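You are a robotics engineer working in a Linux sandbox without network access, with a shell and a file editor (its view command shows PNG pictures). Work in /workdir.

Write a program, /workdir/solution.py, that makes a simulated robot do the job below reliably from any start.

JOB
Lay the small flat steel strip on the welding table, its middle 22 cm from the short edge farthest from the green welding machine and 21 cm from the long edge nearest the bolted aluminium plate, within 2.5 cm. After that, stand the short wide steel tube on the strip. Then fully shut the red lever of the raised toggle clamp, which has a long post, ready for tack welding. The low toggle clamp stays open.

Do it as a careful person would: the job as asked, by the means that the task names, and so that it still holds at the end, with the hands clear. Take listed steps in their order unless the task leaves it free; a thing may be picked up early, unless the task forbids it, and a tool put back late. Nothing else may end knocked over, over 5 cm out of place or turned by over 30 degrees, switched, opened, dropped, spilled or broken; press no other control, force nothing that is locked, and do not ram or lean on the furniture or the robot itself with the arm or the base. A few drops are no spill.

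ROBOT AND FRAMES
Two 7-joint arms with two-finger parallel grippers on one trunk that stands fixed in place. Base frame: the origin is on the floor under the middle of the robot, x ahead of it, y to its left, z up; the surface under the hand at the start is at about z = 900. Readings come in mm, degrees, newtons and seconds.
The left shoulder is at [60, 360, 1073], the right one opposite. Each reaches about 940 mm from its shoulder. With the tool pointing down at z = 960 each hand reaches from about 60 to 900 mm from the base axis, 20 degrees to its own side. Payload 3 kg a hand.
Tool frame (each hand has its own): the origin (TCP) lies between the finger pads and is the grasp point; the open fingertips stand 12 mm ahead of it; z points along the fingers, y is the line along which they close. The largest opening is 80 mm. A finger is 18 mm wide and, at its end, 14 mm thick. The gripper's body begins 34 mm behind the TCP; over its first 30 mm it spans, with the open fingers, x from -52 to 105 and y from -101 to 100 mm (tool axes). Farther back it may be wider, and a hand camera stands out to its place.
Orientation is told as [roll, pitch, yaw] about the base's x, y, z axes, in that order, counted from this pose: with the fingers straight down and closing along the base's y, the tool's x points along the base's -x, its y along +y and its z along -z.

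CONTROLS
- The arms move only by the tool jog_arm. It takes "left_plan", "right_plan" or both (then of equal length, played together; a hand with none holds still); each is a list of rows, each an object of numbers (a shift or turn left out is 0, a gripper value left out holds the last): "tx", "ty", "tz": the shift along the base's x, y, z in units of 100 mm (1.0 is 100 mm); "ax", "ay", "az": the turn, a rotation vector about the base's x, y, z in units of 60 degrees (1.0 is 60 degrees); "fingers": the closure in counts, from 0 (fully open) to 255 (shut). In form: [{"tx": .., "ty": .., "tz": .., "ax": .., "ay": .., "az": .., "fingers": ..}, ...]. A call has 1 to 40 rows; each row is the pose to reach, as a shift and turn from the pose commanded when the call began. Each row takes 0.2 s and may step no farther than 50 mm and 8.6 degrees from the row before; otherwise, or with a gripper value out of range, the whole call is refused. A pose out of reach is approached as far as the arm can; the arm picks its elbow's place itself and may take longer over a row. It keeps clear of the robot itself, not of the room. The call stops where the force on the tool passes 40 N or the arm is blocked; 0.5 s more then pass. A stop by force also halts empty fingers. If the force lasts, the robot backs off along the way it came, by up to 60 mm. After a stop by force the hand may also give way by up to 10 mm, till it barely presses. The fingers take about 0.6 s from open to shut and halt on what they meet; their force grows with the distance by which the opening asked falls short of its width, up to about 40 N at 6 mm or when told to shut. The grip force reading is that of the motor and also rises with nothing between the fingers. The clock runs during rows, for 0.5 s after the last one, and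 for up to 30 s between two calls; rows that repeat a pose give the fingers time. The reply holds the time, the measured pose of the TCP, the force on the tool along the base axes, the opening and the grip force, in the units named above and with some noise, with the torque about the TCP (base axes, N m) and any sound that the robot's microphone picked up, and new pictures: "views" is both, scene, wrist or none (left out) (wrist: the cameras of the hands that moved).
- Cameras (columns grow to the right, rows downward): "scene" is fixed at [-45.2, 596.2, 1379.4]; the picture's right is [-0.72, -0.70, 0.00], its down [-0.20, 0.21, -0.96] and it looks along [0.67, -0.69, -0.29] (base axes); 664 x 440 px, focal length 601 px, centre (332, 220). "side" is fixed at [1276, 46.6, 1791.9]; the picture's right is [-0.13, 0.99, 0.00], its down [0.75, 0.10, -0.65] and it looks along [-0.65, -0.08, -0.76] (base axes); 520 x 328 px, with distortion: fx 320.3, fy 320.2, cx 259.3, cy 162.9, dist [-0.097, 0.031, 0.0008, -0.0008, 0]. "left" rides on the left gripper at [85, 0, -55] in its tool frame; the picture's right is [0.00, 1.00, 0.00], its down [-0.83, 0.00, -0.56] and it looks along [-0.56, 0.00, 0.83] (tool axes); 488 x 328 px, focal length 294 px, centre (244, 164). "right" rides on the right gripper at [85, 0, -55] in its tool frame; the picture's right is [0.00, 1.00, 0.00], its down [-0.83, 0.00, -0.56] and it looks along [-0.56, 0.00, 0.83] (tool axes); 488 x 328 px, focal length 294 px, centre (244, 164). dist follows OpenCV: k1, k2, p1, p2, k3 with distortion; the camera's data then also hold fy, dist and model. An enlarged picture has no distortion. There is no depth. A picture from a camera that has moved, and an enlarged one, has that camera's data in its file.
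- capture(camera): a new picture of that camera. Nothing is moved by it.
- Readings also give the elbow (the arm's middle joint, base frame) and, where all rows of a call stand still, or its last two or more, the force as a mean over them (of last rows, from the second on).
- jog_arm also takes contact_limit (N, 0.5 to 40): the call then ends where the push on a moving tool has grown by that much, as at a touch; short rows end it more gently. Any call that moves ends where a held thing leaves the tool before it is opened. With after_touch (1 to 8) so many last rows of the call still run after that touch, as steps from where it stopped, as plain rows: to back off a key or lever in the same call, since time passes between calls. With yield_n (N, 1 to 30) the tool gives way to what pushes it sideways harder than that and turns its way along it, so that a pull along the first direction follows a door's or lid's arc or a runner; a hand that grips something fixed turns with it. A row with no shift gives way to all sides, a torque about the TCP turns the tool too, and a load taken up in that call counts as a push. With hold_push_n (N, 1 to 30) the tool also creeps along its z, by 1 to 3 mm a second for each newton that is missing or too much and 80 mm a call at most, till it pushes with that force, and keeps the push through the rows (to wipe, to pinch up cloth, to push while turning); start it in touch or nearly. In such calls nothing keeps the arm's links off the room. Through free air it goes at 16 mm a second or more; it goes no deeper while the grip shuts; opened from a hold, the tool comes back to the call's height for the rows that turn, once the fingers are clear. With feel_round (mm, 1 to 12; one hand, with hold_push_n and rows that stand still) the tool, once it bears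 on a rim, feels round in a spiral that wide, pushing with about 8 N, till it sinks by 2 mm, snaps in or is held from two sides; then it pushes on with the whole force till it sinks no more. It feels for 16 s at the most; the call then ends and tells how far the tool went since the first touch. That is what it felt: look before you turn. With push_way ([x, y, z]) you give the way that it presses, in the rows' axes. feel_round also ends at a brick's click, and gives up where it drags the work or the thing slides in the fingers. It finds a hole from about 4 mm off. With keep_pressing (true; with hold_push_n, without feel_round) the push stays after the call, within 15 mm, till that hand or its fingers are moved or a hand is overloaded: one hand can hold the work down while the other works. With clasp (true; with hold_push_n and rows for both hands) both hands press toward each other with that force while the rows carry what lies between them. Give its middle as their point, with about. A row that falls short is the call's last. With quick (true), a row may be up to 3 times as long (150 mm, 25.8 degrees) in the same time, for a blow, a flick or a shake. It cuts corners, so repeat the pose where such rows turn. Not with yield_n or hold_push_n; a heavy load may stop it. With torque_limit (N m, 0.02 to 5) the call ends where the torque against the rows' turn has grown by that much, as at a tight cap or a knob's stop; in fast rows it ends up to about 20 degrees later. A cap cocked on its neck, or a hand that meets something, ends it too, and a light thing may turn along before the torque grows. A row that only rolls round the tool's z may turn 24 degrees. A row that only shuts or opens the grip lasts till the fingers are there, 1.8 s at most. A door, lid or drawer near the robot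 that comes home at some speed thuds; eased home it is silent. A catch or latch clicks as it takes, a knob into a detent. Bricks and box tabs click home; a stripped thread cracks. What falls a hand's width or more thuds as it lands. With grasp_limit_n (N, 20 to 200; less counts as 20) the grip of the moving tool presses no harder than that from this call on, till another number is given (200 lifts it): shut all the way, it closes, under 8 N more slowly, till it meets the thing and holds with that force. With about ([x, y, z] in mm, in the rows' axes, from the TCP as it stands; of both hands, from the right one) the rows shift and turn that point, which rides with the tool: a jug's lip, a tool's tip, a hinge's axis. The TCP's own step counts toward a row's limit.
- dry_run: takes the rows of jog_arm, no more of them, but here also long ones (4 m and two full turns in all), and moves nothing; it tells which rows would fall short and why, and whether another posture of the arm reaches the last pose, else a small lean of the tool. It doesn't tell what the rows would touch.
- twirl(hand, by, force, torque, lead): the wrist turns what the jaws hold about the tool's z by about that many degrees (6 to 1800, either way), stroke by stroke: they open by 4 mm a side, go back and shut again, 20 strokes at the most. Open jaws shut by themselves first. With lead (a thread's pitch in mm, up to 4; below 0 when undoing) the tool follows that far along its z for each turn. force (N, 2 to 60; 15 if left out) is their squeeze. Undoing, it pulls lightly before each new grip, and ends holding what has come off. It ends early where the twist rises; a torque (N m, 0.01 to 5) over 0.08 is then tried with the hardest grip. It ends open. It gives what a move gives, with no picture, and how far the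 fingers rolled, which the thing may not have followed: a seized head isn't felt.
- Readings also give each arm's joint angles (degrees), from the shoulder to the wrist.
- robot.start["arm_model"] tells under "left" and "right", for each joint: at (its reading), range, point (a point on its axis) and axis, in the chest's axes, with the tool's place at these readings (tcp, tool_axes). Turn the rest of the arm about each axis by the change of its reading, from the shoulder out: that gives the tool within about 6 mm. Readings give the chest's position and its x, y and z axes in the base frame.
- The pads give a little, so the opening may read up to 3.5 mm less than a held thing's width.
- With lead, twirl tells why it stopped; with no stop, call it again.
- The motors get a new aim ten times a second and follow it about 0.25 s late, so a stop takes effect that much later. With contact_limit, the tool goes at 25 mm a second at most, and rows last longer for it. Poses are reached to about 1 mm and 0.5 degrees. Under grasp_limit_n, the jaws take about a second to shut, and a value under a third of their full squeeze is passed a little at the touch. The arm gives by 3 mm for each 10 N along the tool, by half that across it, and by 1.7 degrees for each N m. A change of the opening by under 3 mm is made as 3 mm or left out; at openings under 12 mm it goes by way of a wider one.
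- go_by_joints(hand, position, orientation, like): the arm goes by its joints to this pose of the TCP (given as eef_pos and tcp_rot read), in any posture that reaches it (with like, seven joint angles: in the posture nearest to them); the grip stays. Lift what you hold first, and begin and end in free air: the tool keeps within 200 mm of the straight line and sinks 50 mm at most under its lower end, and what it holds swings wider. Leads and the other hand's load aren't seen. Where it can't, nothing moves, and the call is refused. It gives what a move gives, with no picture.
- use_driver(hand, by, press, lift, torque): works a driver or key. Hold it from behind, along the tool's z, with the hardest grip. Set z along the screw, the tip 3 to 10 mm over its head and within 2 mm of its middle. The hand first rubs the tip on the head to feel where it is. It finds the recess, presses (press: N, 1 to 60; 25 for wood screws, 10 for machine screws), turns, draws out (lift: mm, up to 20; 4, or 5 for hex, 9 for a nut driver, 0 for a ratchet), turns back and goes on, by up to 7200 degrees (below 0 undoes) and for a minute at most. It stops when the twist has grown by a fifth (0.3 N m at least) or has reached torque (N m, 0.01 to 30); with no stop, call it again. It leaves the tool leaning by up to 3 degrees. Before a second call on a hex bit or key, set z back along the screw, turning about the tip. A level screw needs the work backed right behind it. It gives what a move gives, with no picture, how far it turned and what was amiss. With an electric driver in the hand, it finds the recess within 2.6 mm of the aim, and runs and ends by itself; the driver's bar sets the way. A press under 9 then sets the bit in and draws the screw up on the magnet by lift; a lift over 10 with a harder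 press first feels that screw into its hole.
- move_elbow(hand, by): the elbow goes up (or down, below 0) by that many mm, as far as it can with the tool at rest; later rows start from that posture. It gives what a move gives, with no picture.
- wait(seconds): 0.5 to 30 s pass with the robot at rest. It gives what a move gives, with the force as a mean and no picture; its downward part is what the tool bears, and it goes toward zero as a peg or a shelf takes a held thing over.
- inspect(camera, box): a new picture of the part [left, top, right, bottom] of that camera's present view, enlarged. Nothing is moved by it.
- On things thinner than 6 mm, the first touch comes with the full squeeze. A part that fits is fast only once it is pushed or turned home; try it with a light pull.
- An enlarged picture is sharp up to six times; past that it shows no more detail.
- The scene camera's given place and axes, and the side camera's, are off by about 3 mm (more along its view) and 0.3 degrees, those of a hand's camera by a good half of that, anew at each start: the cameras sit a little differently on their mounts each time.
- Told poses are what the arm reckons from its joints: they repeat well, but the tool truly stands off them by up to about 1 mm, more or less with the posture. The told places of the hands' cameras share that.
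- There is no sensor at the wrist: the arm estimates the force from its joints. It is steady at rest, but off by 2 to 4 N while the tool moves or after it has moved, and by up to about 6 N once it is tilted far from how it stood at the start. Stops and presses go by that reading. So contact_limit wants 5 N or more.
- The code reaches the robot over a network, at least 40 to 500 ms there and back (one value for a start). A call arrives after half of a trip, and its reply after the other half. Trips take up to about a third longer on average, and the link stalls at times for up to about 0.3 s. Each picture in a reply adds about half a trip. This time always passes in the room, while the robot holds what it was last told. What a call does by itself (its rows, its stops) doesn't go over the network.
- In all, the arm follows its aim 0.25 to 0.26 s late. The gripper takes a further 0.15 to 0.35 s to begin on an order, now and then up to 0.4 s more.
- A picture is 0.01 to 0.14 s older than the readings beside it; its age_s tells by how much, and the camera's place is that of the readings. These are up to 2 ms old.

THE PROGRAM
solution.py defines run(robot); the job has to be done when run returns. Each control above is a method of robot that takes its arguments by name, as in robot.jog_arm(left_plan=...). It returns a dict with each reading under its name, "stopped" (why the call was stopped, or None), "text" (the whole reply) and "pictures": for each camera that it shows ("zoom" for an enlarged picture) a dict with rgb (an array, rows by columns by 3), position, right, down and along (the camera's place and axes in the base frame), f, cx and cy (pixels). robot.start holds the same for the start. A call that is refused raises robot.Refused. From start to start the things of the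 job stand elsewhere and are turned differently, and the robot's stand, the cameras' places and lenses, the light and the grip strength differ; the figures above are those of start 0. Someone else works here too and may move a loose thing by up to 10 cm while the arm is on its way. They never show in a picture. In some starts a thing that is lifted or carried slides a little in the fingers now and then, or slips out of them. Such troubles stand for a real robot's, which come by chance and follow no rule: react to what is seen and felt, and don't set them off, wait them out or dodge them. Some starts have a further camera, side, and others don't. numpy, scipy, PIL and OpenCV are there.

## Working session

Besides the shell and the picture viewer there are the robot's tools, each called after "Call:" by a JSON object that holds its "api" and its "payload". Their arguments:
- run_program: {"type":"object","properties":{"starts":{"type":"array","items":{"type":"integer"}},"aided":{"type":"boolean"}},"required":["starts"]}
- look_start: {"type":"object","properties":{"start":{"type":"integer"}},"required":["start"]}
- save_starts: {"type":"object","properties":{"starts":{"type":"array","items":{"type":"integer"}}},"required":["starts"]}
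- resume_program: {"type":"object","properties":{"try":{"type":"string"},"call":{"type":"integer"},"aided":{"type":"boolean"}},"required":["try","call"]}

Start 0 reads:
time: 0.0
left_eef_pos: [440.4, 204.3, 1342.7]
left_tcp_rot: [0.0, 0.2, 0.0]
left_ft_force: [0.0, 0.0, 0.0]
left_moment: [0.0, 0.0, 0.0]
left_finger_gap: 80.0
left_grip_force: 0.0
left_joint angles: [10.3, -21.7, 8.7, 100.6, 3.3, 101.0, 19.0]
left_elbow: [16.9, 355.0, 1397.1]
right_eef_pos: [565.1, -161.0, 1294.5]
right_tcp_rot: [0.0, 0.0, 0.0]
right_ft_force: [0.0, 0.0, 0.0]
right_moment: [0.0, 0.0, 0.0]
right_finger_gap: 80.0
right_grip_force: 0.0
right_joint angles: [15.9, -0.8, 5.5, 86.4, 0.1, 94.3, 21.4]
right_elbow: [132.9, -331.0, 1389.9]
chest position: [0.2, 0.0, 1073.1]
chest axes: [[1.0, 0.0, 0.0], [0.0, 1.0, 0.0], [0.0, 0.0, 1.0]]
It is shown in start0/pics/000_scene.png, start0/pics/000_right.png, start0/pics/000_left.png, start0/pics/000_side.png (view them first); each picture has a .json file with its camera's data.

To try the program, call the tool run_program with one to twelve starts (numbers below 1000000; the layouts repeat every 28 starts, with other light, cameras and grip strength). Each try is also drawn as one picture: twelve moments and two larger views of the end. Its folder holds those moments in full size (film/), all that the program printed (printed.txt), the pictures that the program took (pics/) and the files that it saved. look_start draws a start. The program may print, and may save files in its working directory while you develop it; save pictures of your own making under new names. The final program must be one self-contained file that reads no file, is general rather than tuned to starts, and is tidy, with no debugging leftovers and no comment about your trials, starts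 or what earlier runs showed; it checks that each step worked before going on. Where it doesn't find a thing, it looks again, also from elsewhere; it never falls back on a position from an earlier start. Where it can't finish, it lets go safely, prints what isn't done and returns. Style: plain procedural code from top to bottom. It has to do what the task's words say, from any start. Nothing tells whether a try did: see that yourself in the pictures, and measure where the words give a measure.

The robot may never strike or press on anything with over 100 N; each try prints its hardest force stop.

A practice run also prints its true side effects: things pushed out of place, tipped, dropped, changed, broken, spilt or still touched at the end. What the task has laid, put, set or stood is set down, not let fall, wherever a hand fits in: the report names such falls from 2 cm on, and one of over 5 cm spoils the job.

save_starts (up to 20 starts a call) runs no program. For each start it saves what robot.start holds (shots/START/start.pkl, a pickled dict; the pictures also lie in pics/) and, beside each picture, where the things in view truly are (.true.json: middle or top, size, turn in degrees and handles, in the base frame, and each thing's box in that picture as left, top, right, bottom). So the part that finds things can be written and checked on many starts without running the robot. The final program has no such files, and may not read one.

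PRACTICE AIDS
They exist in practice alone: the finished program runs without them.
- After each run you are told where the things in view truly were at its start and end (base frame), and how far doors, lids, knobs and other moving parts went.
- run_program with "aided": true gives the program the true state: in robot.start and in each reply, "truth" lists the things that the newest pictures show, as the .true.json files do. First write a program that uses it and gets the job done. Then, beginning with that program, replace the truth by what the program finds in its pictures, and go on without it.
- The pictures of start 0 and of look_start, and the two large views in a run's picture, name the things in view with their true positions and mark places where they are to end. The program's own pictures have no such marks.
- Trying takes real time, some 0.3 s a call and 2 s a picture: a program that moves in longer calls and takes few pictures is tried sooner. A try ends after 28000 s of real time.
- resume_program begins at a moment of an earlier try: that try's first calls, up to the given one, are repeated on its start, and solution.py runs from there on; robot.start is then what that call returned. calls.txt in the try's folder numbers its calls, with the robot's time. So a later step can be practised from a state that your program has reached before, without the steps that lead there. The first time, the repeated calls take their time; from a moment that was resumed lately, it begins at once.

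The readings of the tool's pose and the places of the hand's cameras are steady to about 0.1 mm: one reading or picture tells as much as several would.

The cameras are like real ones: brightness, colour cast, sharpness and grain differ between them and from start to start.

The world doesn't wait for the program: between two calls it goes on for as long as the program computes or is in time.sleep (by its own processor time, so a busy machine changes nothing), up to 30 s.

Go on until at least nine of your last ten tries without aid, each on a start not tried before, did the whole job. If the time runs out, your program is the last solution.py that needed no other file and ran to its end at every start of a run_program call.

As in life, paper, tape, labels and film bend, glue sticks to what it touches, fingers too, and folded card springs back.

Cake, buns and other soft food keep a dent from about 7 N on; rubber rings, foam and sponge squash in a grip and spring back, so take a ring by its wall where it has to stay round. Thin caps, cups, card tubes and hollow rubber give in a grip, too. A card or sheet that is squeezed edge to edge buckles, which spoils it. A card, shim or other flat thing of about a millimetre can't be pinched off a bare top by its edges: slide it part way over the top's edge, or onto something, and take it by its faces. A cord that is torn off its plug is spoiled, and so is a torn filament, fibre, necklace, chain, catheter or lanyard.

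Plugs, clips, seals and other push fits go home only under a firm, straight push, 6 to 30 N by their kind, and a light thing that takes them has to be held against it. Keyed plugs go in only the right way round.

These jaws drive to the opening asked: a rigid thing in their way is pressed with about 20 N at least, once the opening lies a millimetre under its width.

```bash
cd /workdir; ls -laR . | head -50; cat start0/pics/*.json; nproc; free -g; python3 -c "import cv2, scipy, numpy; print(cv2.__version__, scipy.__version__, numpy.__version__)"; pip list 2>/dev/null | head -80
```

```text
.:
total 16
drwxr-xr-x  4 agent agent 4096 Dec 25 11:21 .
drwxr-xr-x 22 root  root  4096 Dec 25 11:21 ..
drwxr-xr-x  2 agent agent 4096 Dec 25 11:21 pics
drwxr-xr-x  3 agent agent 4096 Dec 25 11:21 start0

./pics:
total 8
drwxr-xr-x 2 agent agent 4096 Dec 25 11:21 .
drwxr-xr-x 4 agent agent 4096 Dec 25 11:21 ..

./start0:
total 12
drwxr-xr-x 3 agent agent 4096 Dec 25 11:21 .
drwxr-xr-x 4 agent agent 4096 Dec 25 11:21 ..
drwxr-xr-x 2 agent agent 4096 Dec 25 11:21 pics

./start0/pics:
total 1296
drwxr-xr-x 2 agent agent   4096 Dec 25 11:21 .
drwxr-xr-x 3 agent agent   4096 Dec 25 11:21 ..
-rw-r--r-- 1 agent agent    195 Jan  1  1970 000_left.json
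-rw-r--r-- 1 agent agent 269308 Jan  1  1970 000_left.png
-rw-r--r-- 1 agent agent    193 Jan  1  1970 000_right.json
-rw-r--r-- 1 agent agent 231454 Jan  1  1970 000_right.png
-rw-r--r-- 1 agent agent    197 Jan  1  1970 000_scene.json
-rw-r--r-- 1 agent agent 513600 Jan  1  1970 000_scene.png
-rw-r--r-- 1 agent agent    272 Jan  1  1970 000_side.json
-rw-r--r-- 1 agent agent 281573 Jan  1  1970 000_side.png
{"position": [355.1, 204.3, 1397.5], "right": [0.0007, 1.0, -0.0005], "down": [0.8288, -0.0002, 0.5596], "along": [0.5596, -0.0008, -0.8288], "f": 294.2, "cx": 244.0, "cy": 164.0, "age_s": 0.101}{"position": [479.9, -161.4, 1350.1], "right": [0.0005, 1.0, -0.0006], "down": [0.8267, -0.0, 0.5626], "along": [0.5626, -0.0008, -0.8267], "f": 294.2, "cx": 244.0, "cy": 164.0, "age_s": 0.113}{"position": [-45.2, 596.2, 1379.4], "right": [-0.7165, -0.6976, 0.0], "down": [-0.2034, 0.2089, -0.9565], "along": [0.6673, -0.6853, -0.2916], "f": 601.4, "cx": 332.0, "cy": 220.0, "age_s": 0.099}{"position": [1276.0, 46.6, 1791.9], "right": [-0.1292, 0.9916, 0.0], "down": [0.7519, 0.0979, -0.652], "along": [-0.6465, -0.0842, -0.7582], "f": 320.3, "cx": 259.3, "cy": 162.9, "fy": 320.2, "dist": [-0.097, 0.031, 0.0008, -0.0008, 0], "model": "radial", "age_s": 0.102}2
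               total        used        free      shared  buff/cache   available
Mem:               3           0           3           0           0           3
Swap:              0           0           0
4.12.0 1.16.1 2.3.5
```

View /workdir/start0/pics/000_scene.png

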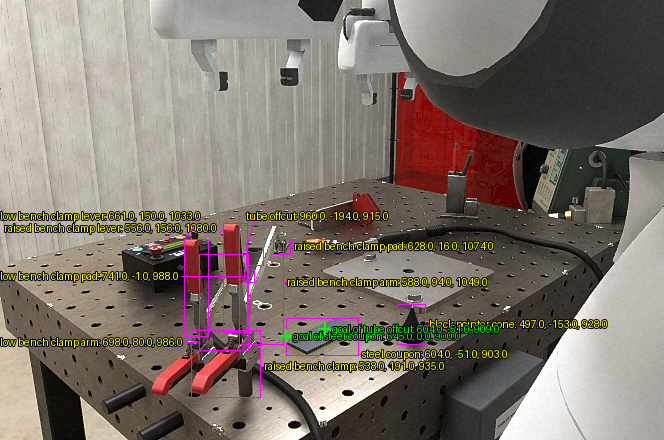

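View /workdir/start0/pics/000_right.png

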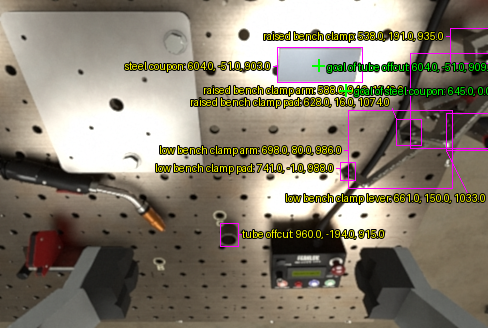

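View /workdir/start0/pics/000_left.png

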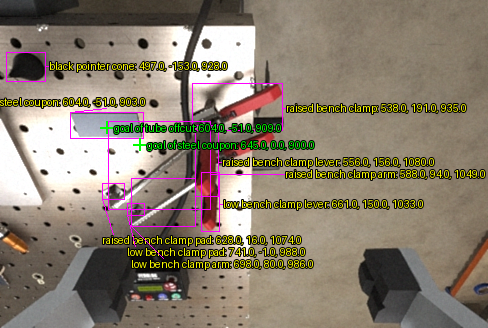

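View /workdir/start0/pics/000_side.png

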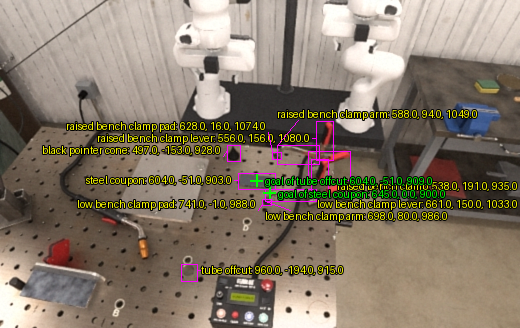

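Call:
{"api": "save_starts", "payload": {"starts": [0,1,2,3,4,5,6,7,8,9,10,11,12,13,14,15,16,17,18,19]}}

```text
shots/0: start.pkl, pics/000_scene.true.json, pics/000_right.true.json, pics/000_left.true.json, pics/000_side.true.json
shots/1: start.pkl, pics/000_scene.true.json, pics/000_right.true.json, pics/000_left.true.json, pics/000_side.true.json
shots/2: start.pkl, pics/000_scene.true.json, pics/000_right.true.json, pics/000_left.true.json, pics/000_side.true.json
shots/3: start.pkl, pics/000_scene.true.json, pics/000_right.true.json, pics/000_left.true.json, pics/000_side.true.json
shots/4: start.pkl, pics/000_scene.true.json, pics/000_right.true.json, pics/000_left.true.json, pics/000_side.true.json
shots/5: start.pkl, pics/000_scene.true.json, pics/000_right.true.json, pics/000_left.true.json, pics/000_side.true.json
shots/6: start.pkl, pics/000_scene.true.json, pics/000_right.true.json, pics/000_left.true.json, pics/000_side.true.json
shots/7: start.pkl, pics/000_scene.true.json, pics/000_right.true.json, pics/000_left.true.json, pics/000_side.true.json
shots/8: start.pkl, pics/000_scene.true.json, pics/000_right.true.json, pics/000_left.true.json, pics/000_side.true.json
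shots/9: start.pkl, pics/000_scene.true.json, pics/000_right.true.json, pics/000_left.true.json, pics/000_side.true.json
shots/10: start.pkl, pics/000_scene.true.json, pics/000_right.true.json, pics/000_left.true.json, pics/000_side.true.json
shots/11: start.pkl, pics/000_scene.true.json, pics/000_right.true.json, pics/000_left.true.json, pics/000_side.true.json
shots/12: start.pkl, pics/000_scene.true.json, pics/000_right.true.json, pics/000_left.true.json, pics/000_side.true.json
shots/13: start.pkl, pics/000_scene.true.json, pics/000_right.true.json, pics/000_left.true.json, pics/000_side.true.json
shots/14: start.pkl, pics/000_scene.true.json, pics/000_right.true.json, pics/000_left.true.json, pics/000_side.true.json
shots/15: start.pkl, pics/000_scene.true.json, pics/000_right.true.json, pics/000_left.true.json, pics/000_side.true.json
shots/16: start.pkl, pics/000_scene.true.json, pics/000_right.true.json, pics/000_left.true.json, pics/000_side.true.json
shots/17: start.pkl, pics/000_scene.true.json, pics/000_right.true.json, pics/000_left.true.json, pics/000_side.true.json
shots/18: start.pkl, pics/000_scene.true.json, pics/000_right.true.json, pics/000_left.true.json, pics/000_side.true.json
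shots/19: start.pkl, pics/000_scene.true.json, pics/000_right.true.json, pics/000_left.true.json, pics/000_side.true.json
```

```bash
cd /workdir; ls -R shots/0; for f in shots/0/pics/*.true.json; do echo $f; cat $f; echo; done; python3 -c "
import pickle
s=pickle.load(open('shots/0/start.pkl','rb'))
for k,v in s.items():
    if k=='pictures':
        for c,p in v.items(): print(c,{a:(b if a!='rgb' else b.shape) for a,b in p.items()})
    else: print(k,':',v)
"
```

```text
shots/0:
pics
start.pkl

shots/0/pics:
000_left.json
000_left.png
000_left.true.json
000_right.json
000_right.png
000_right.true.json
000_scene.json
000_scene.png
000_scene.true.json
000_side.json
000_side.png
000_side.true.json
shots/0/pics/000_left.true.json
{"time_s": 0.0, "things": [{"name": "steel coupon", "centre": [604.0, -51.0, 903.0], "size": [50.0, 120.0, 6.0], "yaw": -180.0, "tilt": 0, "foot_top_z": [900.0, 906.0], "box": [70, 112, 143, 138]}, {"name": "welding table rear corner", "top": [650.0, -60.0, 900.0], "size": [240.0, 280.0], "yaw": 90.0}, {"name": "tube offcut", "centre": [960.0, -194.0, 915.0], "size": [38.0, 38.0, 30.0], "yaw": -149.0, "tilt": 0, "foot_top_z": [900.0, 930.0]}, {"name": "raised bench clamp lever", "centre": [556.0, 156.0, 1080.0], "handles": [[554.0, 159.0, 1121.0]], "moves": "turns", "axis": [-0.89, -0.45, 0.0], "pivot": [560.0, 147.0, 1006.0], "now": 0.7, "shut_open": [118.0, 0.0], "box": [195, 125, 218, 196]}, {"name": "raised bench clamp pad", "centre": [628.0, 16.0, 1074.0], "moves": "turns", "axis": [-0.89, -0.45, 0.0], "pivot": [627.0, 17.0, 1077.0], "now": -0.0, "shut_open": [-25.0, 35.0], "box": [102, 183, 124, 199]}, {"name": "raised bench clamp arm", "centre": [588.0, 94.0, 1049.0], "moves": "turns", "axis": [0.89, 0.45, 0.0], "pivot": [563.0, 141.0, 977.0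], "now": 0.5, "shut_open": [0.0, 43.0], "box": [108, 121, 210, 209]}, {"name": "low bench clamp lever", "centre": [661.0, 150.0, 1033.0], "handles": [[659.0, 152.0, 1074.0]], "moves": "turns", "axis": [-0.88, -0.47, 0.0], "pivot": [665.0, 141.0, 959.0], "now": 0.3, "shut_open": [104.0, 0.0], "box": [201, 172, 219, 231]}, {"name": "black pointer cone", "centre": [497.0, -153.0, 928.0], "size": [46.0, 46.0, 55.0], "yaw": 90.0, "tilt": 0, "foot_top_z": [900.0, 955.0], "box": [6, 52, 45, 81]}, {"name": "low bench clamp pad", "centre": [741.0, -1.0, 988.0], "moves": "turns", "axis": [-0.88, -0.47, 0.0], "pivot": [740.0, 0.0, 992.0], "now": -0.0, "shut_open": [-25.0, 35.0], "box": [127, 203, 144, 215]}, {"name": "raised bench clamp", "centre": [538.0, 191.0, 935.0], "size": [147.0, 30.0, 119.0], "yaw": 117.0, "tilt": 0, "foot_top_z": [876.0, 995.0], "handles": [[526.0, 214.0, 984.0]], "box": [192, 83, 282, 130]}, {"name": "low bench clamp arm", "centre": [698.0, 80.0, 986.0], "moves": "turns", "axis": [0.88, 0.47, 0.0], "pivot": [665.0, 141.0, 929.0], "now": 0.1, "shut_open": [0.0, 28.0], "box": [131, 178, 195, 226]}]}
shots/0/pics/000_right.true.json
{"time_s": 0.0, "things": [{"name": "steel coupon", "centre": [604.0, -51.0, 903.0], "size": [50.0, 120.0, 6.0], "yaw": -180.0, "tilt": 0, "foot_top_z": [900.0, 906.0], "box": [277, 47, 362, 82]}, {"name": "welding table rear corner", "top": [650.0, -60.0, 900.0], "size": [240.0, 280.0], "yaw": 90.0}, {"name": "tube offcut", "centre": [960.0, -194.0, 915.0], "size": [38.0, 38.0, 30.0], "yaw": -149.0, "tilt": 0, "foot_top_z": [900.0, 930.0], "box": [220, 223, 238, 246]}, {"name": "raised bench clamp lever", "centre": [556.0, 156.0, 1080.0], "handles": [[554.0, 159.0, 1121.0]], "moves": "turns", "axis": [-0.89, -0.45, 0.0], "pivot":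 [560.0, 147.0, 1006.0], "now": 0.7, "shut_open": [118.0, 0.0]}, {"name": "raised bench clamp pad", "centre": [628.0, 16.0, 1074.0], "moves": "turns", "axis": [-0.89, -0.45, 0.0], "pivot": [627.0, 17.0, 1077.0], "now": -0.0, "shut_open": [-25.0, 35.0], "box": [396, 119, 421, 145]}, {"name": "raised bench clamp arm", "centre": [588.0, 94.0, 1049.0], "moves": "turns", "axis": [0.89, 0.45, 0.0], "pivot": [563.0, 141.0, 977.0], "now": 0.5, "shut_open": [0.0, 43.0], "box": [410, 53, 488, 148]}, {"name": "low bench clamp lever", "centre": [661.0, 150.0, 1033.0], "handles": [[659.0, 152.0, 1074.0]], "moves": "turns", "axis": [-0.88, -0.47, 0.0], "pivot": [665.0, 141.0, 959.0], "now": 0.3, "shut_open": [104.0, 0.0], "box": [446, 113, 488, 150]}, {"name": "black pointer cone", "centre": [497.0, -153.0, 928.0], "size": [46.0, 46.0, 55.0], "yaw": 90.0, "tilt": 0, "foot_top_z": [900.0, 955.0]}, {"name": "low bench clamp pad", "centre": [741.0, -1.0, 988.0], "moves": "turns", "axis": [-0.88, -0.47, 0.0], "pivot": [740.0, 0.0, 992.0], "now": -0.0, "shut_open": [-25.0, 35.0], "box": [340, 162, 355, 180]}, {"name": "raised bench clamp", "centre": [538.0, 191.0, 935.0], "size": [147.0, 30.0, 119.0], "yaw": 117.0, "tilt": 0, "foot_top_z": [876.0, 995.0], "handles": [[526.0, 214.0, 984.0]], "box": [450, 28, 488, 63]}, {"name": "low bench clamp arm", "centre": [698.0, 80.0, 986.0], "moves": "turns", "axis": [0.88, 0.47, 0.0], "pivot": [665.0, 141.0, 929.0], "now": 0.1, "shut_open": [0.0, 28.0], "box": [348, 110, 452, 188]}]}
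shots/0/pics/000_scene.true.json
{"time_s": 0.0, "things": [{"name": "steel coupon", "centre": [604.0, -51.0, 903.0], "size": [50.0, 120.0, 6.0], "yaw": -180.0, "tilt": 0, "foot_top_z": [900.0, 906.0], "box": [286, 318, 358, 355]}, {"name": "welding table rear corner", "top": [650.0, -60.0, 900.0], "size": [240.0, 280.0], "yaw": 90.0}, {"name": "tube offcut", "centre": [960.0, -194.0, 915.0], "size": [38.0, 38.0, 30.0], "yaw": -149.0, "tilt": 0, "foot_top_z": [900.0, 930.0], "box": [246, 247, 263, 265]}, {"name": "raised bench clamp lever", "centre": [556.0, 156.0, 1080.0], "handles": [[554.0, 159.0, 1121.0]], "moves": "turns", "axis": [-0.89, -0.45, 0.0], "pivot": [560.0, 147.0, 1006.0], "now": 0.7, "shut_open": [118.0, 0.0], "box": [223, 223, 247, 332]}, {"name": "raised bench clamp pad", "centre": [628.0, 16.0, 1074.0], "moves": "turns", "axis": [-0.89, -0.45, 0.0], "pivot": [627.0, 17.0, 1077.0], "now": -0.0, "shut_open": [-25.0, 35.0], "box": [273, 239, 290, 254]}, {"name": "raised bench clamp arm", "centre": [588.0, 94.0, 1049.0], "moves": "turns", "axis": [0.89, 0.45, 0.0], "pivot": [563.0, 141.0, 977.0], "now": 0.5, "shut_open": [0.0, 43.0], "box": [239, 225, 283, 344]}, {"name": "low bench clamp lever", "centre": [661.0, 150.0, 1033.0], "handles": [[659.0, 152.0, 1074.0]], "moves": "turns", "axis": [-0.88, -0.47, 0.0], "pivot": [665.0, 141.0, 959.0], "now": 0.3, "shut_open": [104.0, 0.0], "box": [184, 239, 208, 336]}, {"name": "black pointer cone", "centre": [497.0, -153.0, 928.0], "size": [46.0, 46.0, 55.0], "yaw": 90.0, "tilt": 0, "foot_top_z": [900.0, 955.0], "box": [397, 304, 425, 344]}, {"name": "low bench clamp pad", "centre": [741.0, -1.0, 988.0], "moves": "turns", "axis": [-0.88, -0.47, 0.0], "pivot": [740.0, 0.0, 992.0], "now": -0.0, "shut_open": [-25.0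, 35.0], "box": [244, 269, 254, 282]}, {"name": "raised bench clamp", "centre": [538.0, 191.0, 935.0], "size": [147.0, 30.0, 119.0], "yaw": 117.0, "tilt": 0, "foot_top_z": [876.0, 995.0], "handles": [[526.0, 214.0, 984.0]], "box": [191, 330, 260, 397]}, {"name": "low bench clamp arm", "centre": [698.0, 80.0, 986.0], "moves": "turns", "axis": [0.88, 0.47, 0.0], "pivot": [665.0, 141.0, 929.0], "now": 0.1, "shut_open": [0.0, 28.0], "box": [199, 254, 248, 350]}]}
shots/0/pics/000_side.true.json
{"time_s": 0.0, "things": [{"name": "steel coupon", "centre": [604.0, -51.0, 903.0], "size": [50.0, 120.0, 6.0], "yaw": -180.0, "tilt": 0, "foot_top_z": [900.0, 906.0], "box": [238, 173, 275, 189]}, {"name": "welding table rear corner", "top": [650.0, -60.0, 900.0], "size": [240.0, 280.0], "yaw": 90.0}, {"name": "tube offcut", "centre": [960.0, -194.0, 915.0], "size": [38.0, 38.0, 30.0], "yaw": -149.0, "tilt": 0, "foot_top_z": [900.0, 930.0], "box": [181, 264, 197, 281]}, {"name": "raised bench clamp lever", "centre": [556.0, 156.0, 1080.0], "handles": [[554.0, 159.0, 1121.0]], "moves": "turns", "axis": [-0.89, -0.45, 0.0], "pivot": [560.0, 147.0, 1006.0], "now": 0.7, "shut_open": [118.0, 0.0], "box": [316, 121, 333, 160]}, {"name": "raised bench clamp pad", "centre": [628.0, 16.0, 1074.0], "moves": "turns", "axis": [-0.89, -0.45, 0.0], "pivot": [627.0, 17.0, 1077.0], "now": -0.0, "shut_open": [-25.0, 35.0], "box": [272, 152, 281, 159]}, {"name": "raised bench clamp arm", "centre": [588.0, 94.0, 1049.0], "moves": "turns", "axis": [0.89, 0.45, 0.0], "pivot": [563.0, 141.0, 977.0], "now": 0.5, "shut_open": [0.0, 43.0], "box": [277, 145, 319, 164]}, {"name": "low bench clamp lever", "centre": [661.0, 150.0, 1033.0], "handles": [[659.0, 152.0, 1074.0]], "moves": "turns", "axis": [-0.88, -0.47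, 0.0], "pivot": [665.0, 141.0, 959.0], "now": 0.3, "shut_open": [104.0, 0.0], "box": [311, 159, 328, 194]}, {"name": "black pointer cone", "centre": [497.0, -153.0, 928.0], "size": [46.0, 46.0, 55.0], "yaw": 90.0, "tilt": 0, "foot_top_z": [900.0, 955.0], "box": [227, 145, 240, 161]}, {"name": "low bench clamp pad", "centre": [741.0, -1.0, 988.0], "moves": "turns", "axis": [-0.88, -0.47, 0.0], "pivot": [740.0, 0.0, 992.0], "now": -0.0, "shut_open": [-25.0, 35.0], "box": [262, 199, 271, 205]}, {"name": "raised bench clamp", "centre": [538.0, 191.0, 935.0], "size": [147.0, 30.0, 119.0], "yaw": 117.0, "tilt": 0, "foot_top_z": [876.0, 995.0], "handles": [[526.0, 214.0, 984.0]], "box": [308, 151, 350, 180]}, {"name": "low bench clamp arm", "centre": [698.0, 80.0, 986.0], "moves": "turns", "axis": [0.88, 0.47, 0.0], "pivot": [665.0, 141.0, 929.0], "now": 0.1, "shut_open": [0.0, 28.0], "box": [265, 189, 316, 201]}]}
stopped : None
text : time: 0.0
left_eef_pos: [440.4, 204.3, 1342.7]
left_tcp_rot: [0.0, 0.2, 0.0]
left_ft_force: [0.0, 0.0, 0.0]
left_moment: [0.0, 0.0, 0.0]
left_finger_gap: 80.0
left_grip_force: 0.0
left_joint angles: [10.3, -21.7, 8.7, 100.6, 3.3, 101.0, 19.0]
left_elbow: [16.9, 355.0, 1397.1]
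right_eef_pos: [565.1, -161.0, 1294.5]
right_tcp_rot: [0.0, 0.0, 0.0]
right_ft_force: [0.0, 0.0, 0.0]
right_moment: [0.0, 0.0, 0.0]
right_finger_gap: 80.0
right_grip_force: 0.0
right_joint angles: [15.9, -0.8, 5.5, 86.4, 0.1, 94.3, 21.4]
right_elbow: [132.9, -331.0, 1389.9]
chest position: [0.2, 0.0, 1073.1]
chest axes: [[1.0, 0.0, 0.0], [0.0, 1.0, 0.0], [0.0, 0.0, 1.0]]
time : 0.0
left_eef_pos : [440.4, 204.3, 1342.7]
left_tcp_rot : [0.0, 0.2, 0.0]
left_ft_force : [0.0, 0.0, 0.0]
left_moment : [0.0, 0.0, 0.0]
left_finger_gap : 80.0
left_grip_force : 0.0
left_joint angles : [10.3, -21.7, 8.7, 100.6, 3.3, 101.0, 19.0]
left_elbow : [16.9, 355.0, 1397.1]
right_eef_pos : [565.1, -161.0, 1294.5]
right_tcp_rot : [0.0, 0.0, 0.0]
right_ft_force : [0.0, 0.0, 0.0]
right_moment : [0.0, 0.0, 0.0]
right_finger_gap : 80.0
right_grip_force : 0.0
right_joint angles : [15.9, -0.8, 5.5, 86.4, 0.1, 94.3, 21.4]
right_elbow : [132.9, -331.0, 1389.9]
chest position : [0.2, 0.0, 1073.1]
chest axes : [[1.0, 0.0, 0.0], [0.0, 1.0, 0.0], [0.0, 0.0, 1.0]]
scene {'position': array([ -45.2,  596.2, 1379.4]), 'right': array([-0.7165, -0.6976,  0.    ]), 'down': array([-0.2034,  0.2089, -0.9565]), 'along': array([ 0.6673, -0.6853, -0.2916]), 'f': 601.4, 'cx': 332.0, 'cy': 220.0, 'age_s': 0.099, 'rgb': (440, 664, 3)}
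right {'position': array([ 479.9, -161.4, 1350.1]), 'right': array([ 5.e-04,  1.e+00, -6.e-04]), 'down': array([ 0.8267, -0.    ,  0.5626]), 'along': array([ 5.626e-01, -8.000e-04, -8.267e-01]), 'f': 294.2, 'cx': 244.0, 'cy': 164.0, 'age_s': 0.113, 'rgb': (328, 488, 3)}
left {'position': array([ 355.1,  204.3, 1397.5]), 'right': array([ 7.e-04,  1.e+00, -5.e-04]), 'down': array([ 8.288e-01, -2.000e-04,  5.596e-01]), 'along': array([ 5.596e-01, -8.000e-04, -8.288e-01]), 'f': 294.2, 'cx': 244.0, 'cy': 164.0, 'age_s': 0.101, 'rgb': (328, 488, 3)}
side {'position': array([1276. ,   46.6, 1791.9]), 'right': array([-0.1292,  0.9916,  0.    ]), 'down': array([ 0.7519,  0.0979, -0.652 ]), 'along': array([-0.6465, -0.0842, -0.7582]), 'f': 320.3, 'cx': 259.3, 'cy': 162.9, 'fy': 320.2, 'dist': array([-0.097 ,  0.031 ,  0.0008, -0.0008,  0.    ]), 'model': 'radial', 'age_s': 0.102, 'rgb': (328, 520, 3)}
arm_model : {'left': {'at': [10.28, -21.68, 8.73, 100.58, 3.32, 101.03, 19.03], 'range': [[-164.0, 164.0], [-99.0, 99.0], [-164.0, 164.0], [6.0, 174.0], [-164.0, 164.0], [-33.0, 179.0], [-209.0, 119.0]], 'point': [[60.0, 360.0, 0.0], [60.0, 360.0, 0.0], [-54.9, 380.8, 293.7], [17.5, 355.0, 323.8], [357.8, 232.7, 477.0], [357.8, 232.7, 477.0], [440.7, 204.1, 369.7]], 'axis': [[0.0, 0.0, -1.0], [0.1785, 0.9839, 0.0], [0.3635, -0.0659, -0.9293], [0.3151, 0.9474, 0.056], [-0.9285, 0.32, -0.1883], [0.326, 0.9454, -0.0009], [0.0033, -0.0002, 1.0]], 'slides': [False, False, False, False, False, False, False], 'tcp': [440.3, 204.1, 269.7], 'tool_axes': [[-1.0, -0.0001, 0.0033], [-0.0001, 1.0, 0.0002], [-0.0033, 0.0002, -1.0]]}, 'right': {'at': [15.89, -0.78, 5.55, 86.42, 0.07, 94.34, 21.44], 'range': [[-164.0, 164.0], [-99.0, 99.0], [-164.0, 164.0], [6.0, 174.0], [-164.0, 164.0], [-33.0, 179.0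], [-209.0, 119.0]], 'point': [[60.0, -360.0, 0.0], [60.0, -360.0, 0.0], [55.9, -361.2, 316.0], [132.7, -331.0, 317.1], [483.2, -193.2, 428.5], [483.2, -193.2, 428.5], [565.1, -161.0, 321.5]], 'axis': [[0.0, 0.0, 1.0], [-0.2738, 0.9618, 0.0], [-0.013, -0.0037, 0.9999], [-0.3656, 0.9308, -0.0013], [0.9281, 0.3646, 0.076], [-0.3656, 0.9308, 0.0], [0.0002, 0.0001, -1.0]], 'slides': [False, False, False, False, False, False, False], 'tcp': [565.1, -161.0, 221.5], 'tool_axes': [[-1.0, -0.0001, -0.0002], [-0.0001, 1.0, 0.0001], [0.0002, 0.0001, -1.0]]}}
```

Call:
{"api": "save_starts", "payload": {"starts": [20,21,22,23,24,25,26,27]}}

```text
shots/20: start.pkl, pics/000_scene.true.json, pics/000_right.true.json, pics/000_left.true.json, pics/000_side.true.json
shots/21: start.pkl, pics/000_scene.true.json, pics/000_right.true.json, pics/000_left.true.json, pics/000_side.true.json
shots/22: start.pkl, pics/000_scene.true.json, pics/000_right.true.json, pics/000_left.true.json, pics/000_side.true.json
shots/23: start.pkl, pics/000_scene.true.json, pics/000_right.true.json, pics/000_left.true.json, pics/000_side.true.json
shots/24: start.pkl, pics/000_scene.true.json, pics/000_right.true.json, pics/000_left.true.json, pics/000_side.true.json
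shots/25: start.pkl, pics/000_scene.true.json, pics/000_right.true.json, pics/000_left.true.json, pics/000_side.true.json
shots/26: start.pkl, pics/000_scene.true.json, pics/000_right.true.json, pics/000_left.true.json, pics/000_side.true.json
shots/27: start.pkl, pics/000_scene.true.json, pics/000_right.true.json, pics/000_left.true.json, pics/000_side.true.json
```

```bash
cd /workdir; mkdir -p dev view; cat > dev/common.py <<'E'
import pickle, json, glob, os, numpy as np, cv2
def load(s):
    return pickle.load(open(f'/workdir/shots/{s}/start.pkl','rb'))
def truth(s):
    d={}
    for f in glob.glob(f'/workdir/shots/{s}/pics/*.true.json'):
        for t in json.load(open(f))['things']:
            d[t['name']]=t
    return d
def save(name,rgb):
    cv2.imwrite('/workdir/view/'+name, cv2.cvtColor(np.ascontiguousarray(rgb),cv2.COLOR_RGB2BGR))
def tile(ims,n):
    h=max(i.shape[0] for i in ims); w=max(i.shape[1] for i in ims)
    r=(len(ims)+n-1)//n
    out=np.zeros((r*h,n*w,3),np.uint8)
    for k,i in enumerate(ims):
        out[k//n*h:k//n*h+i.shape[0],k%n*w:k%n*w+i.shape[1]]=i
    return out
E
cd dev; python3 -c "
from common import *
for s in range(20):
    st=load(s); t=truth(s)
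    print(s, list(st['pictures']), st['left_eef_pos'], st['right_eef_pos'], st['chest position'])
    for k,v in t.items():
        print('    ',k,{a:b for a,b in v.items() if a not in ('name','box','moves','tilt')}) if s in (1,2,3) else None
ims=[load(0)['pictures'][c]['rgb'] for c in ['scene','side','left','right']]
save('s0.png',cv2.resize(tile(ims,2),None,fx=1.4,fy=1.4,interpolation=cv2.INTER_CUBIC))
"
```

```text
0 ['scene', 'right', 'left', 'side'] [440.4, 204.3, 1342.7] [565.1, -161.0, 1294.5] [0.2, 0.0, 1073.1]
1 ['scene', 'right', 'left', 'side'] [531.7, 277.5, 1343.9] [458.6, -160.1, 1292.2] [-0.1, 0.1, 1073.1]
     steel coupon {'centre': [558.0, -35.0, 903.0], 'size': [50.0, 120.0, 6.0], 'yaw': -180.0, 'foot_top_z': [900.0, 906.0]}
     welding table rear corner {'top': [650.0, -110.0, 900.0], 'size': [240.0, 280.0], 'yaw': 90.0}
     tube offcut {'centre': [979.0, -229.0, 915.0], 'size': [38.0, 38.0, 30.0], 'yaw': -59.0, 'foot_top_z': [900.0, 930.0]}
     raised bench clamp lever {'centre': [556.0, 106.0, 1080.0], 'handles': [[554.0, 109.0, 1121.0]], 'axis': [-0.89, -0.45, 0.0], 'pivot': [560.0, 97.0, 1006.0], 'now': 0.7, 'shut_open': [118.0, 0.0]}
     raised bench clamp pad {'centre': [628.0, -34.0, 1074.0], 'axis': [-0.89, -0.45, 0.0], 'pivot': [627.0, -33.0, 1077.0], 'now': -0.0, 'shut_open': [-25.0, 35.0]}
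     raised bench clamp arm {'centre': [588.0, 44.0, 1049.0], 'axis': [0.89, 0.45, 0.0], 'pivot': [563.0, 91.0, 977.0], 'now': 0.5, 'shut_open': [0.0, 43.0]}
     low bench clamp lever {'centre': [661.0, 100.0, 1033.0], 'handles': [[659.0, 102.0, 1074.0]], 'axis': [-0.88, -0.47, 0.0], 'pivot': [665.0, 91.0, 959.0], 'now': 0.3, 'shut_open': [104.0, 0.0]}
     raised bench clamp {'centre': [538.0, 141.0, 935.0], 'size': [147.0, 30.0, 119.0], 'yaw': 117.0, 'foot_top_z': [876.0, 995.0], 'handles': [[526.0, 164.0, 984.0]]}
     black pointer cone {'centre': [497.0, -337.0, 928.0], 'size': [46.0, 46.0, 55.0], 'yaw': 90.0, 'foot_top_z': [900.0, 955.0]}
     low bench clamp pad {'centre': [741.0, -51.0, 988.0], 'axis': [-0.88, -0.47, 0.0], 'pivot': [740.0, -50.0, 992.0], 'now': -0.0, 'shut_open': [-25.0, 35.0]}
     low bench clamp arm {'centre': [698.0, 30.0, 986.0], 'axis': [0.88, 0.47, 0.0], 'pivot': [665.0, 91.0, 929.0], 'now': 0.1, 'shut_open': [0.0, 28.0]}
2 ['scene', 'right', 'left', 'side'] [541.3, 219.5, 1274.1] [586.1, -244.6, 1303.9] [-0.1, 0.0, 1073.0]
     steel coupon {'centre': [543.0, -43.0, 903.0], 'size': [50.0, 120.0, 6.0], 'yaw': -180.0, 'foot_top_z': [900.0, 906.0]}
     welding table rear corner {'top': [600.0, -110.0, 900.0], 'size': [240.0, 280.0], 'yaw': 90.0}
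     tube offcut {'centre': [972.0, -307.0, 915.0], 'size': [38.0, 38.0, 30.0], 'yaw': 100.0, 'foot_top_z': [900.0, 930.0]}
     raised bench clamp lever {'centre': [506.0, 107.0, 1080.0], 'handles': [[504.0, 109.0, 1121.0]], 'axis': [-0.89, -0.46, 0.0], 'pivot': [510.0, 98.0, 1006.0], 'now': 0.7, 'shut_open': [118.0, 0.0]}
     low bench clamp lever {'centre': [611.0, 100.0, 1033.0], 'handles': [[609.0, 103.0, 1074.0]], 'axis': [-0.88, -0.47, 0.0], 'pivot': [615.0, 91.0, 959.0], 'now': 0.3, 'shut_open': [104.0, 0.0]}
     raised bench clamp arm {'centre': [538.0, 44.0, 1049.0], 'axis': [0.89, 0.46, 0.0], 'pivot': [513.0, 92.0, 977.0], 'now': 0.5, 'shut_open': [0.0, 43.0]}
     raised bench clamp pad {'centre': [578.0, -34.0, 1074.0], 'axis': [-0.89, -0.46, 0.0], 'pivot': [577.0, -33.0, 1077.0], 'now': -0.0, 'shut_open': [-25.0, 35.0]}
     raised bench clamp {'centre': [488.0, 141.0, 935.0], 'size': [147.0, 30.0, 119.0], 'yaw': 117.0, 'foot_top_z': [876.0, 995.0], 'handles': [[476.0, 165.0, 984.0]]}
     low bench clamp arm {'centre': [648.0, 30.0, 986.0], 'axis': [0.88, 0.47, 0.0], 'pivot': [615.0, 91.0, 929.0], 'now': 0.1, 'shut_open': [0.0, 28.0]}
     low bench clamp {'centre': [589.0, 140.0, 911.0], 'size': [147.0, 30.0, 71.0], 'yaw': 118.0, 'foot_top_z': [876.0, 947.0], 'handles': [[577.0, 164.0, 936.0]]}
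     low bench clamp pad {'centre': [691.0, -51.0, 988.0], 'axis': [-0.88, -0.47, 0.0], 'pivot': [690.0, -50.0, 992.0], 'now': -0.0, 'shut_open': [-25.0, 35.0]}
     long stop pin {'centre': [665.0, 189.0, 873.0], 'size': [23.0, 23.0, 82.0], 'yaw': -90.0, 'foot_top_z': [859.0, 887.0]}
     black pointer cone {'centre': [447.0, -337.0, 928.0], 'size': [46.0, 46.0, 55.0], 'yaw': 90.0, 'foot_top_z': [900.0, 955.0]}
3 ['scene', 'right', 'left', 'side'] [461.5, 149.8, 1321.5] [534.2, -279.3, 1314.1] [-0.0, 0.0, 1072.9]
     steel coupon {'centre': [638.0, -209.0, 903.0], 'size': [50.0, 120.0, 6.0], 'yaw': -180.0, 'foot_top_z': [900.0, 906.0]}
     welding table rear corner {'top': [600.0, -110.0, 900.0], 'size': [240.0, 280.0], 'yaw': 90.0}
     tube offcut {'centre': [886.0, -230.0, 915.0], 'size': [38.0, 38.0, 30.0], 'yaw': 4.0, 'foot_top_z': [900.0, 930.0]}
     raised bench clamp lever {'centre': [506.0, 106.0, 1080.0], 'handles': [[504.0, 109.0, 1121.0]], 'axis': [-0.89, -0.45, 0.0], 'pivot': [510.0, 97.0, 1006.0], 'now': 0.7, 'shut_open': [118.0, 0.0]}
     raised bench clamp arm {'centre': [538.0, 44.0, 1049.0], 'axis': [0.89, 0.45, 0.0], 'pivot': [513.0, 91.0, 977.0], 'now': 0.5, 'shut_open': [0.0, 43.0]}
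     low bench clamp lever {'centre': [611.0, 100.0, 1033.0], 'handles': [[609.0, 102.0, 1074.0]], 'axis': [-0.88, -0.47, 0.0], 'pivot': [615.0, 91.0, 959.0], 'now': 0.3, 'shut_open': [104.0, 0.0]}
     raised bench clamp pad {'centre': [578.0, -34.0, 1074.0], 'axis': [-0.89, -0.45, 0.0], 'pivot': [577.0, -33.0, 1077.0], 'now': -0.0, 'shut_open': [-25.0, 35.0]}
     raised bench clamp {'centre': [488.0, 141.0, 935.0], 'size': [147.0, 30.0, 119.0], 'yaw': 117.0, 'foot_top_z': [876.0, 995.0], 'handles': [[476.0, 164.0, 984.0]]}
     low bench clamp arm {'centre': [648.0, 30.0, 986.0], 'axis': [0.88, 0.47, 0.0], 'pivot': [615.0, 91.0, 929.0], 'now': 0.1, 'shut_open': [0.0, 28.0]}
     black pointer cone {'centre': [419.0, -317.0, 928.0], 'size': [46.0, 46.0, 55.0], 'yaw': 90.0, 'foot_top_z': [900.0, 955.0]}
     low bench clamp {'centre': [589.0, 140.0, 911.0], 'size': [147.0, 30.0, 71.0], 'yaw': 118.0, 'foot_top_z': [876.0, 947.0], 'handles': [[577.0, 164.0, 936.0]]}
     low bench clamp pad {'centre': [691.0, -51.0, 988.0], 'axis': [-0.88, -0.47, 0.0], 'pivot': [690.0, -50.0, 992.0], 'now': -0.0, 'shut_open': [-25.0, 35.0]}
4 ['scene', 'right', 'left', 'side'] [473.8, 103.5, 1264.9] [630.3, -271.2, 1268.1] [0.1, 0.1, 1072.8]
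5 ['scene', 'right', 'left', 'side'] [587.0, 240.5, 1279.2] [586.6, -154.7, 1252.8] [-0.1, 0.1, 1073.1]
6 ['scene', 'right', 'left', 'side'] [439.4, 206.4, 1342.8] [542.2, -190.2, 1340.5] [-0.0, -0.0, 1072.9]
7 ['scene', 'right', 'left', 'side'] [504.5, 309.7, 1347.5] [473.3, -106.3, 1292.8] [0.1, -0.2, 1073.0]
8 ['scene', 'right', 'left', 'side'] [612.3, 284.0, 1281.7] [465.9, -135.6, 1297.5] [-0.0, -0.2, 1073.1]
9 ['scene', 'right', 'left', 'side'] [525.7, 247.8, 1251.4] [475.9, -94.6, 1360.9] [0.2, -0.0, 1073.1]
10 ['scene', 'right', 'left', 'side'] [579.7, 298.8, 1307.4] [536.7, -226.9, 1306.2] [0.1, -0.0, 1073.2]
11 ['scene', 'right', 'left', 'side'] [466.5, 132.7, 1299.5] [496.5, -277.3, 1258.5] [-0.2, 0.1, 1072.8]
12 ['scene', 'right', 'left', 'side'] [437.4, 210.3, 1361.0] [624.7, -307.2, 1262.1] [0.0, -0.0, 1072.9]
13 ['scene', 'right', 'left', 'side'] [542.8, 366.3, 1330.8] [473.2, -106.7, 1348.8] [-0.1, 0.1, 1073.1]
14 ['scene', 'right', 'left', 'side'] [463.2, 144.7, 1336.6] [435.6, -213.2, 1326.1] [0.1, -0.1, 1072.8]
15 ['scene', 'right', 'left', 'side'] [591.8, 162.0, 1293.7] [629.2, -277.4, 1262.8] [0.0, -0.0, 1073.0]
16 ['scene', 'right', 'left', 'side'] [539.2, 205.3, 1320.9] [592.0, -207.3, 1262.3] [0.1, -0.1, 1073.1]
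17 ['scene', 'right', 'left', 'side'] [505.9, 270.8, 1268.1] [458.5, -159.6, 1347.9] [-0.1, -0.1, 1073.2]
18 ['scene', 'right', 'left', 'side'] [441.0, 202.1, 1316.9] [431.3, -222.5, 1358.4] [-0.2, 0.0, 1073.0]
19 ['scene', 'right', 'left', 'side'] [491.8, 247.5, 1302.4] [461.6, -151.1, 1302.0] [0.2, -0.0, 1072.9]
```

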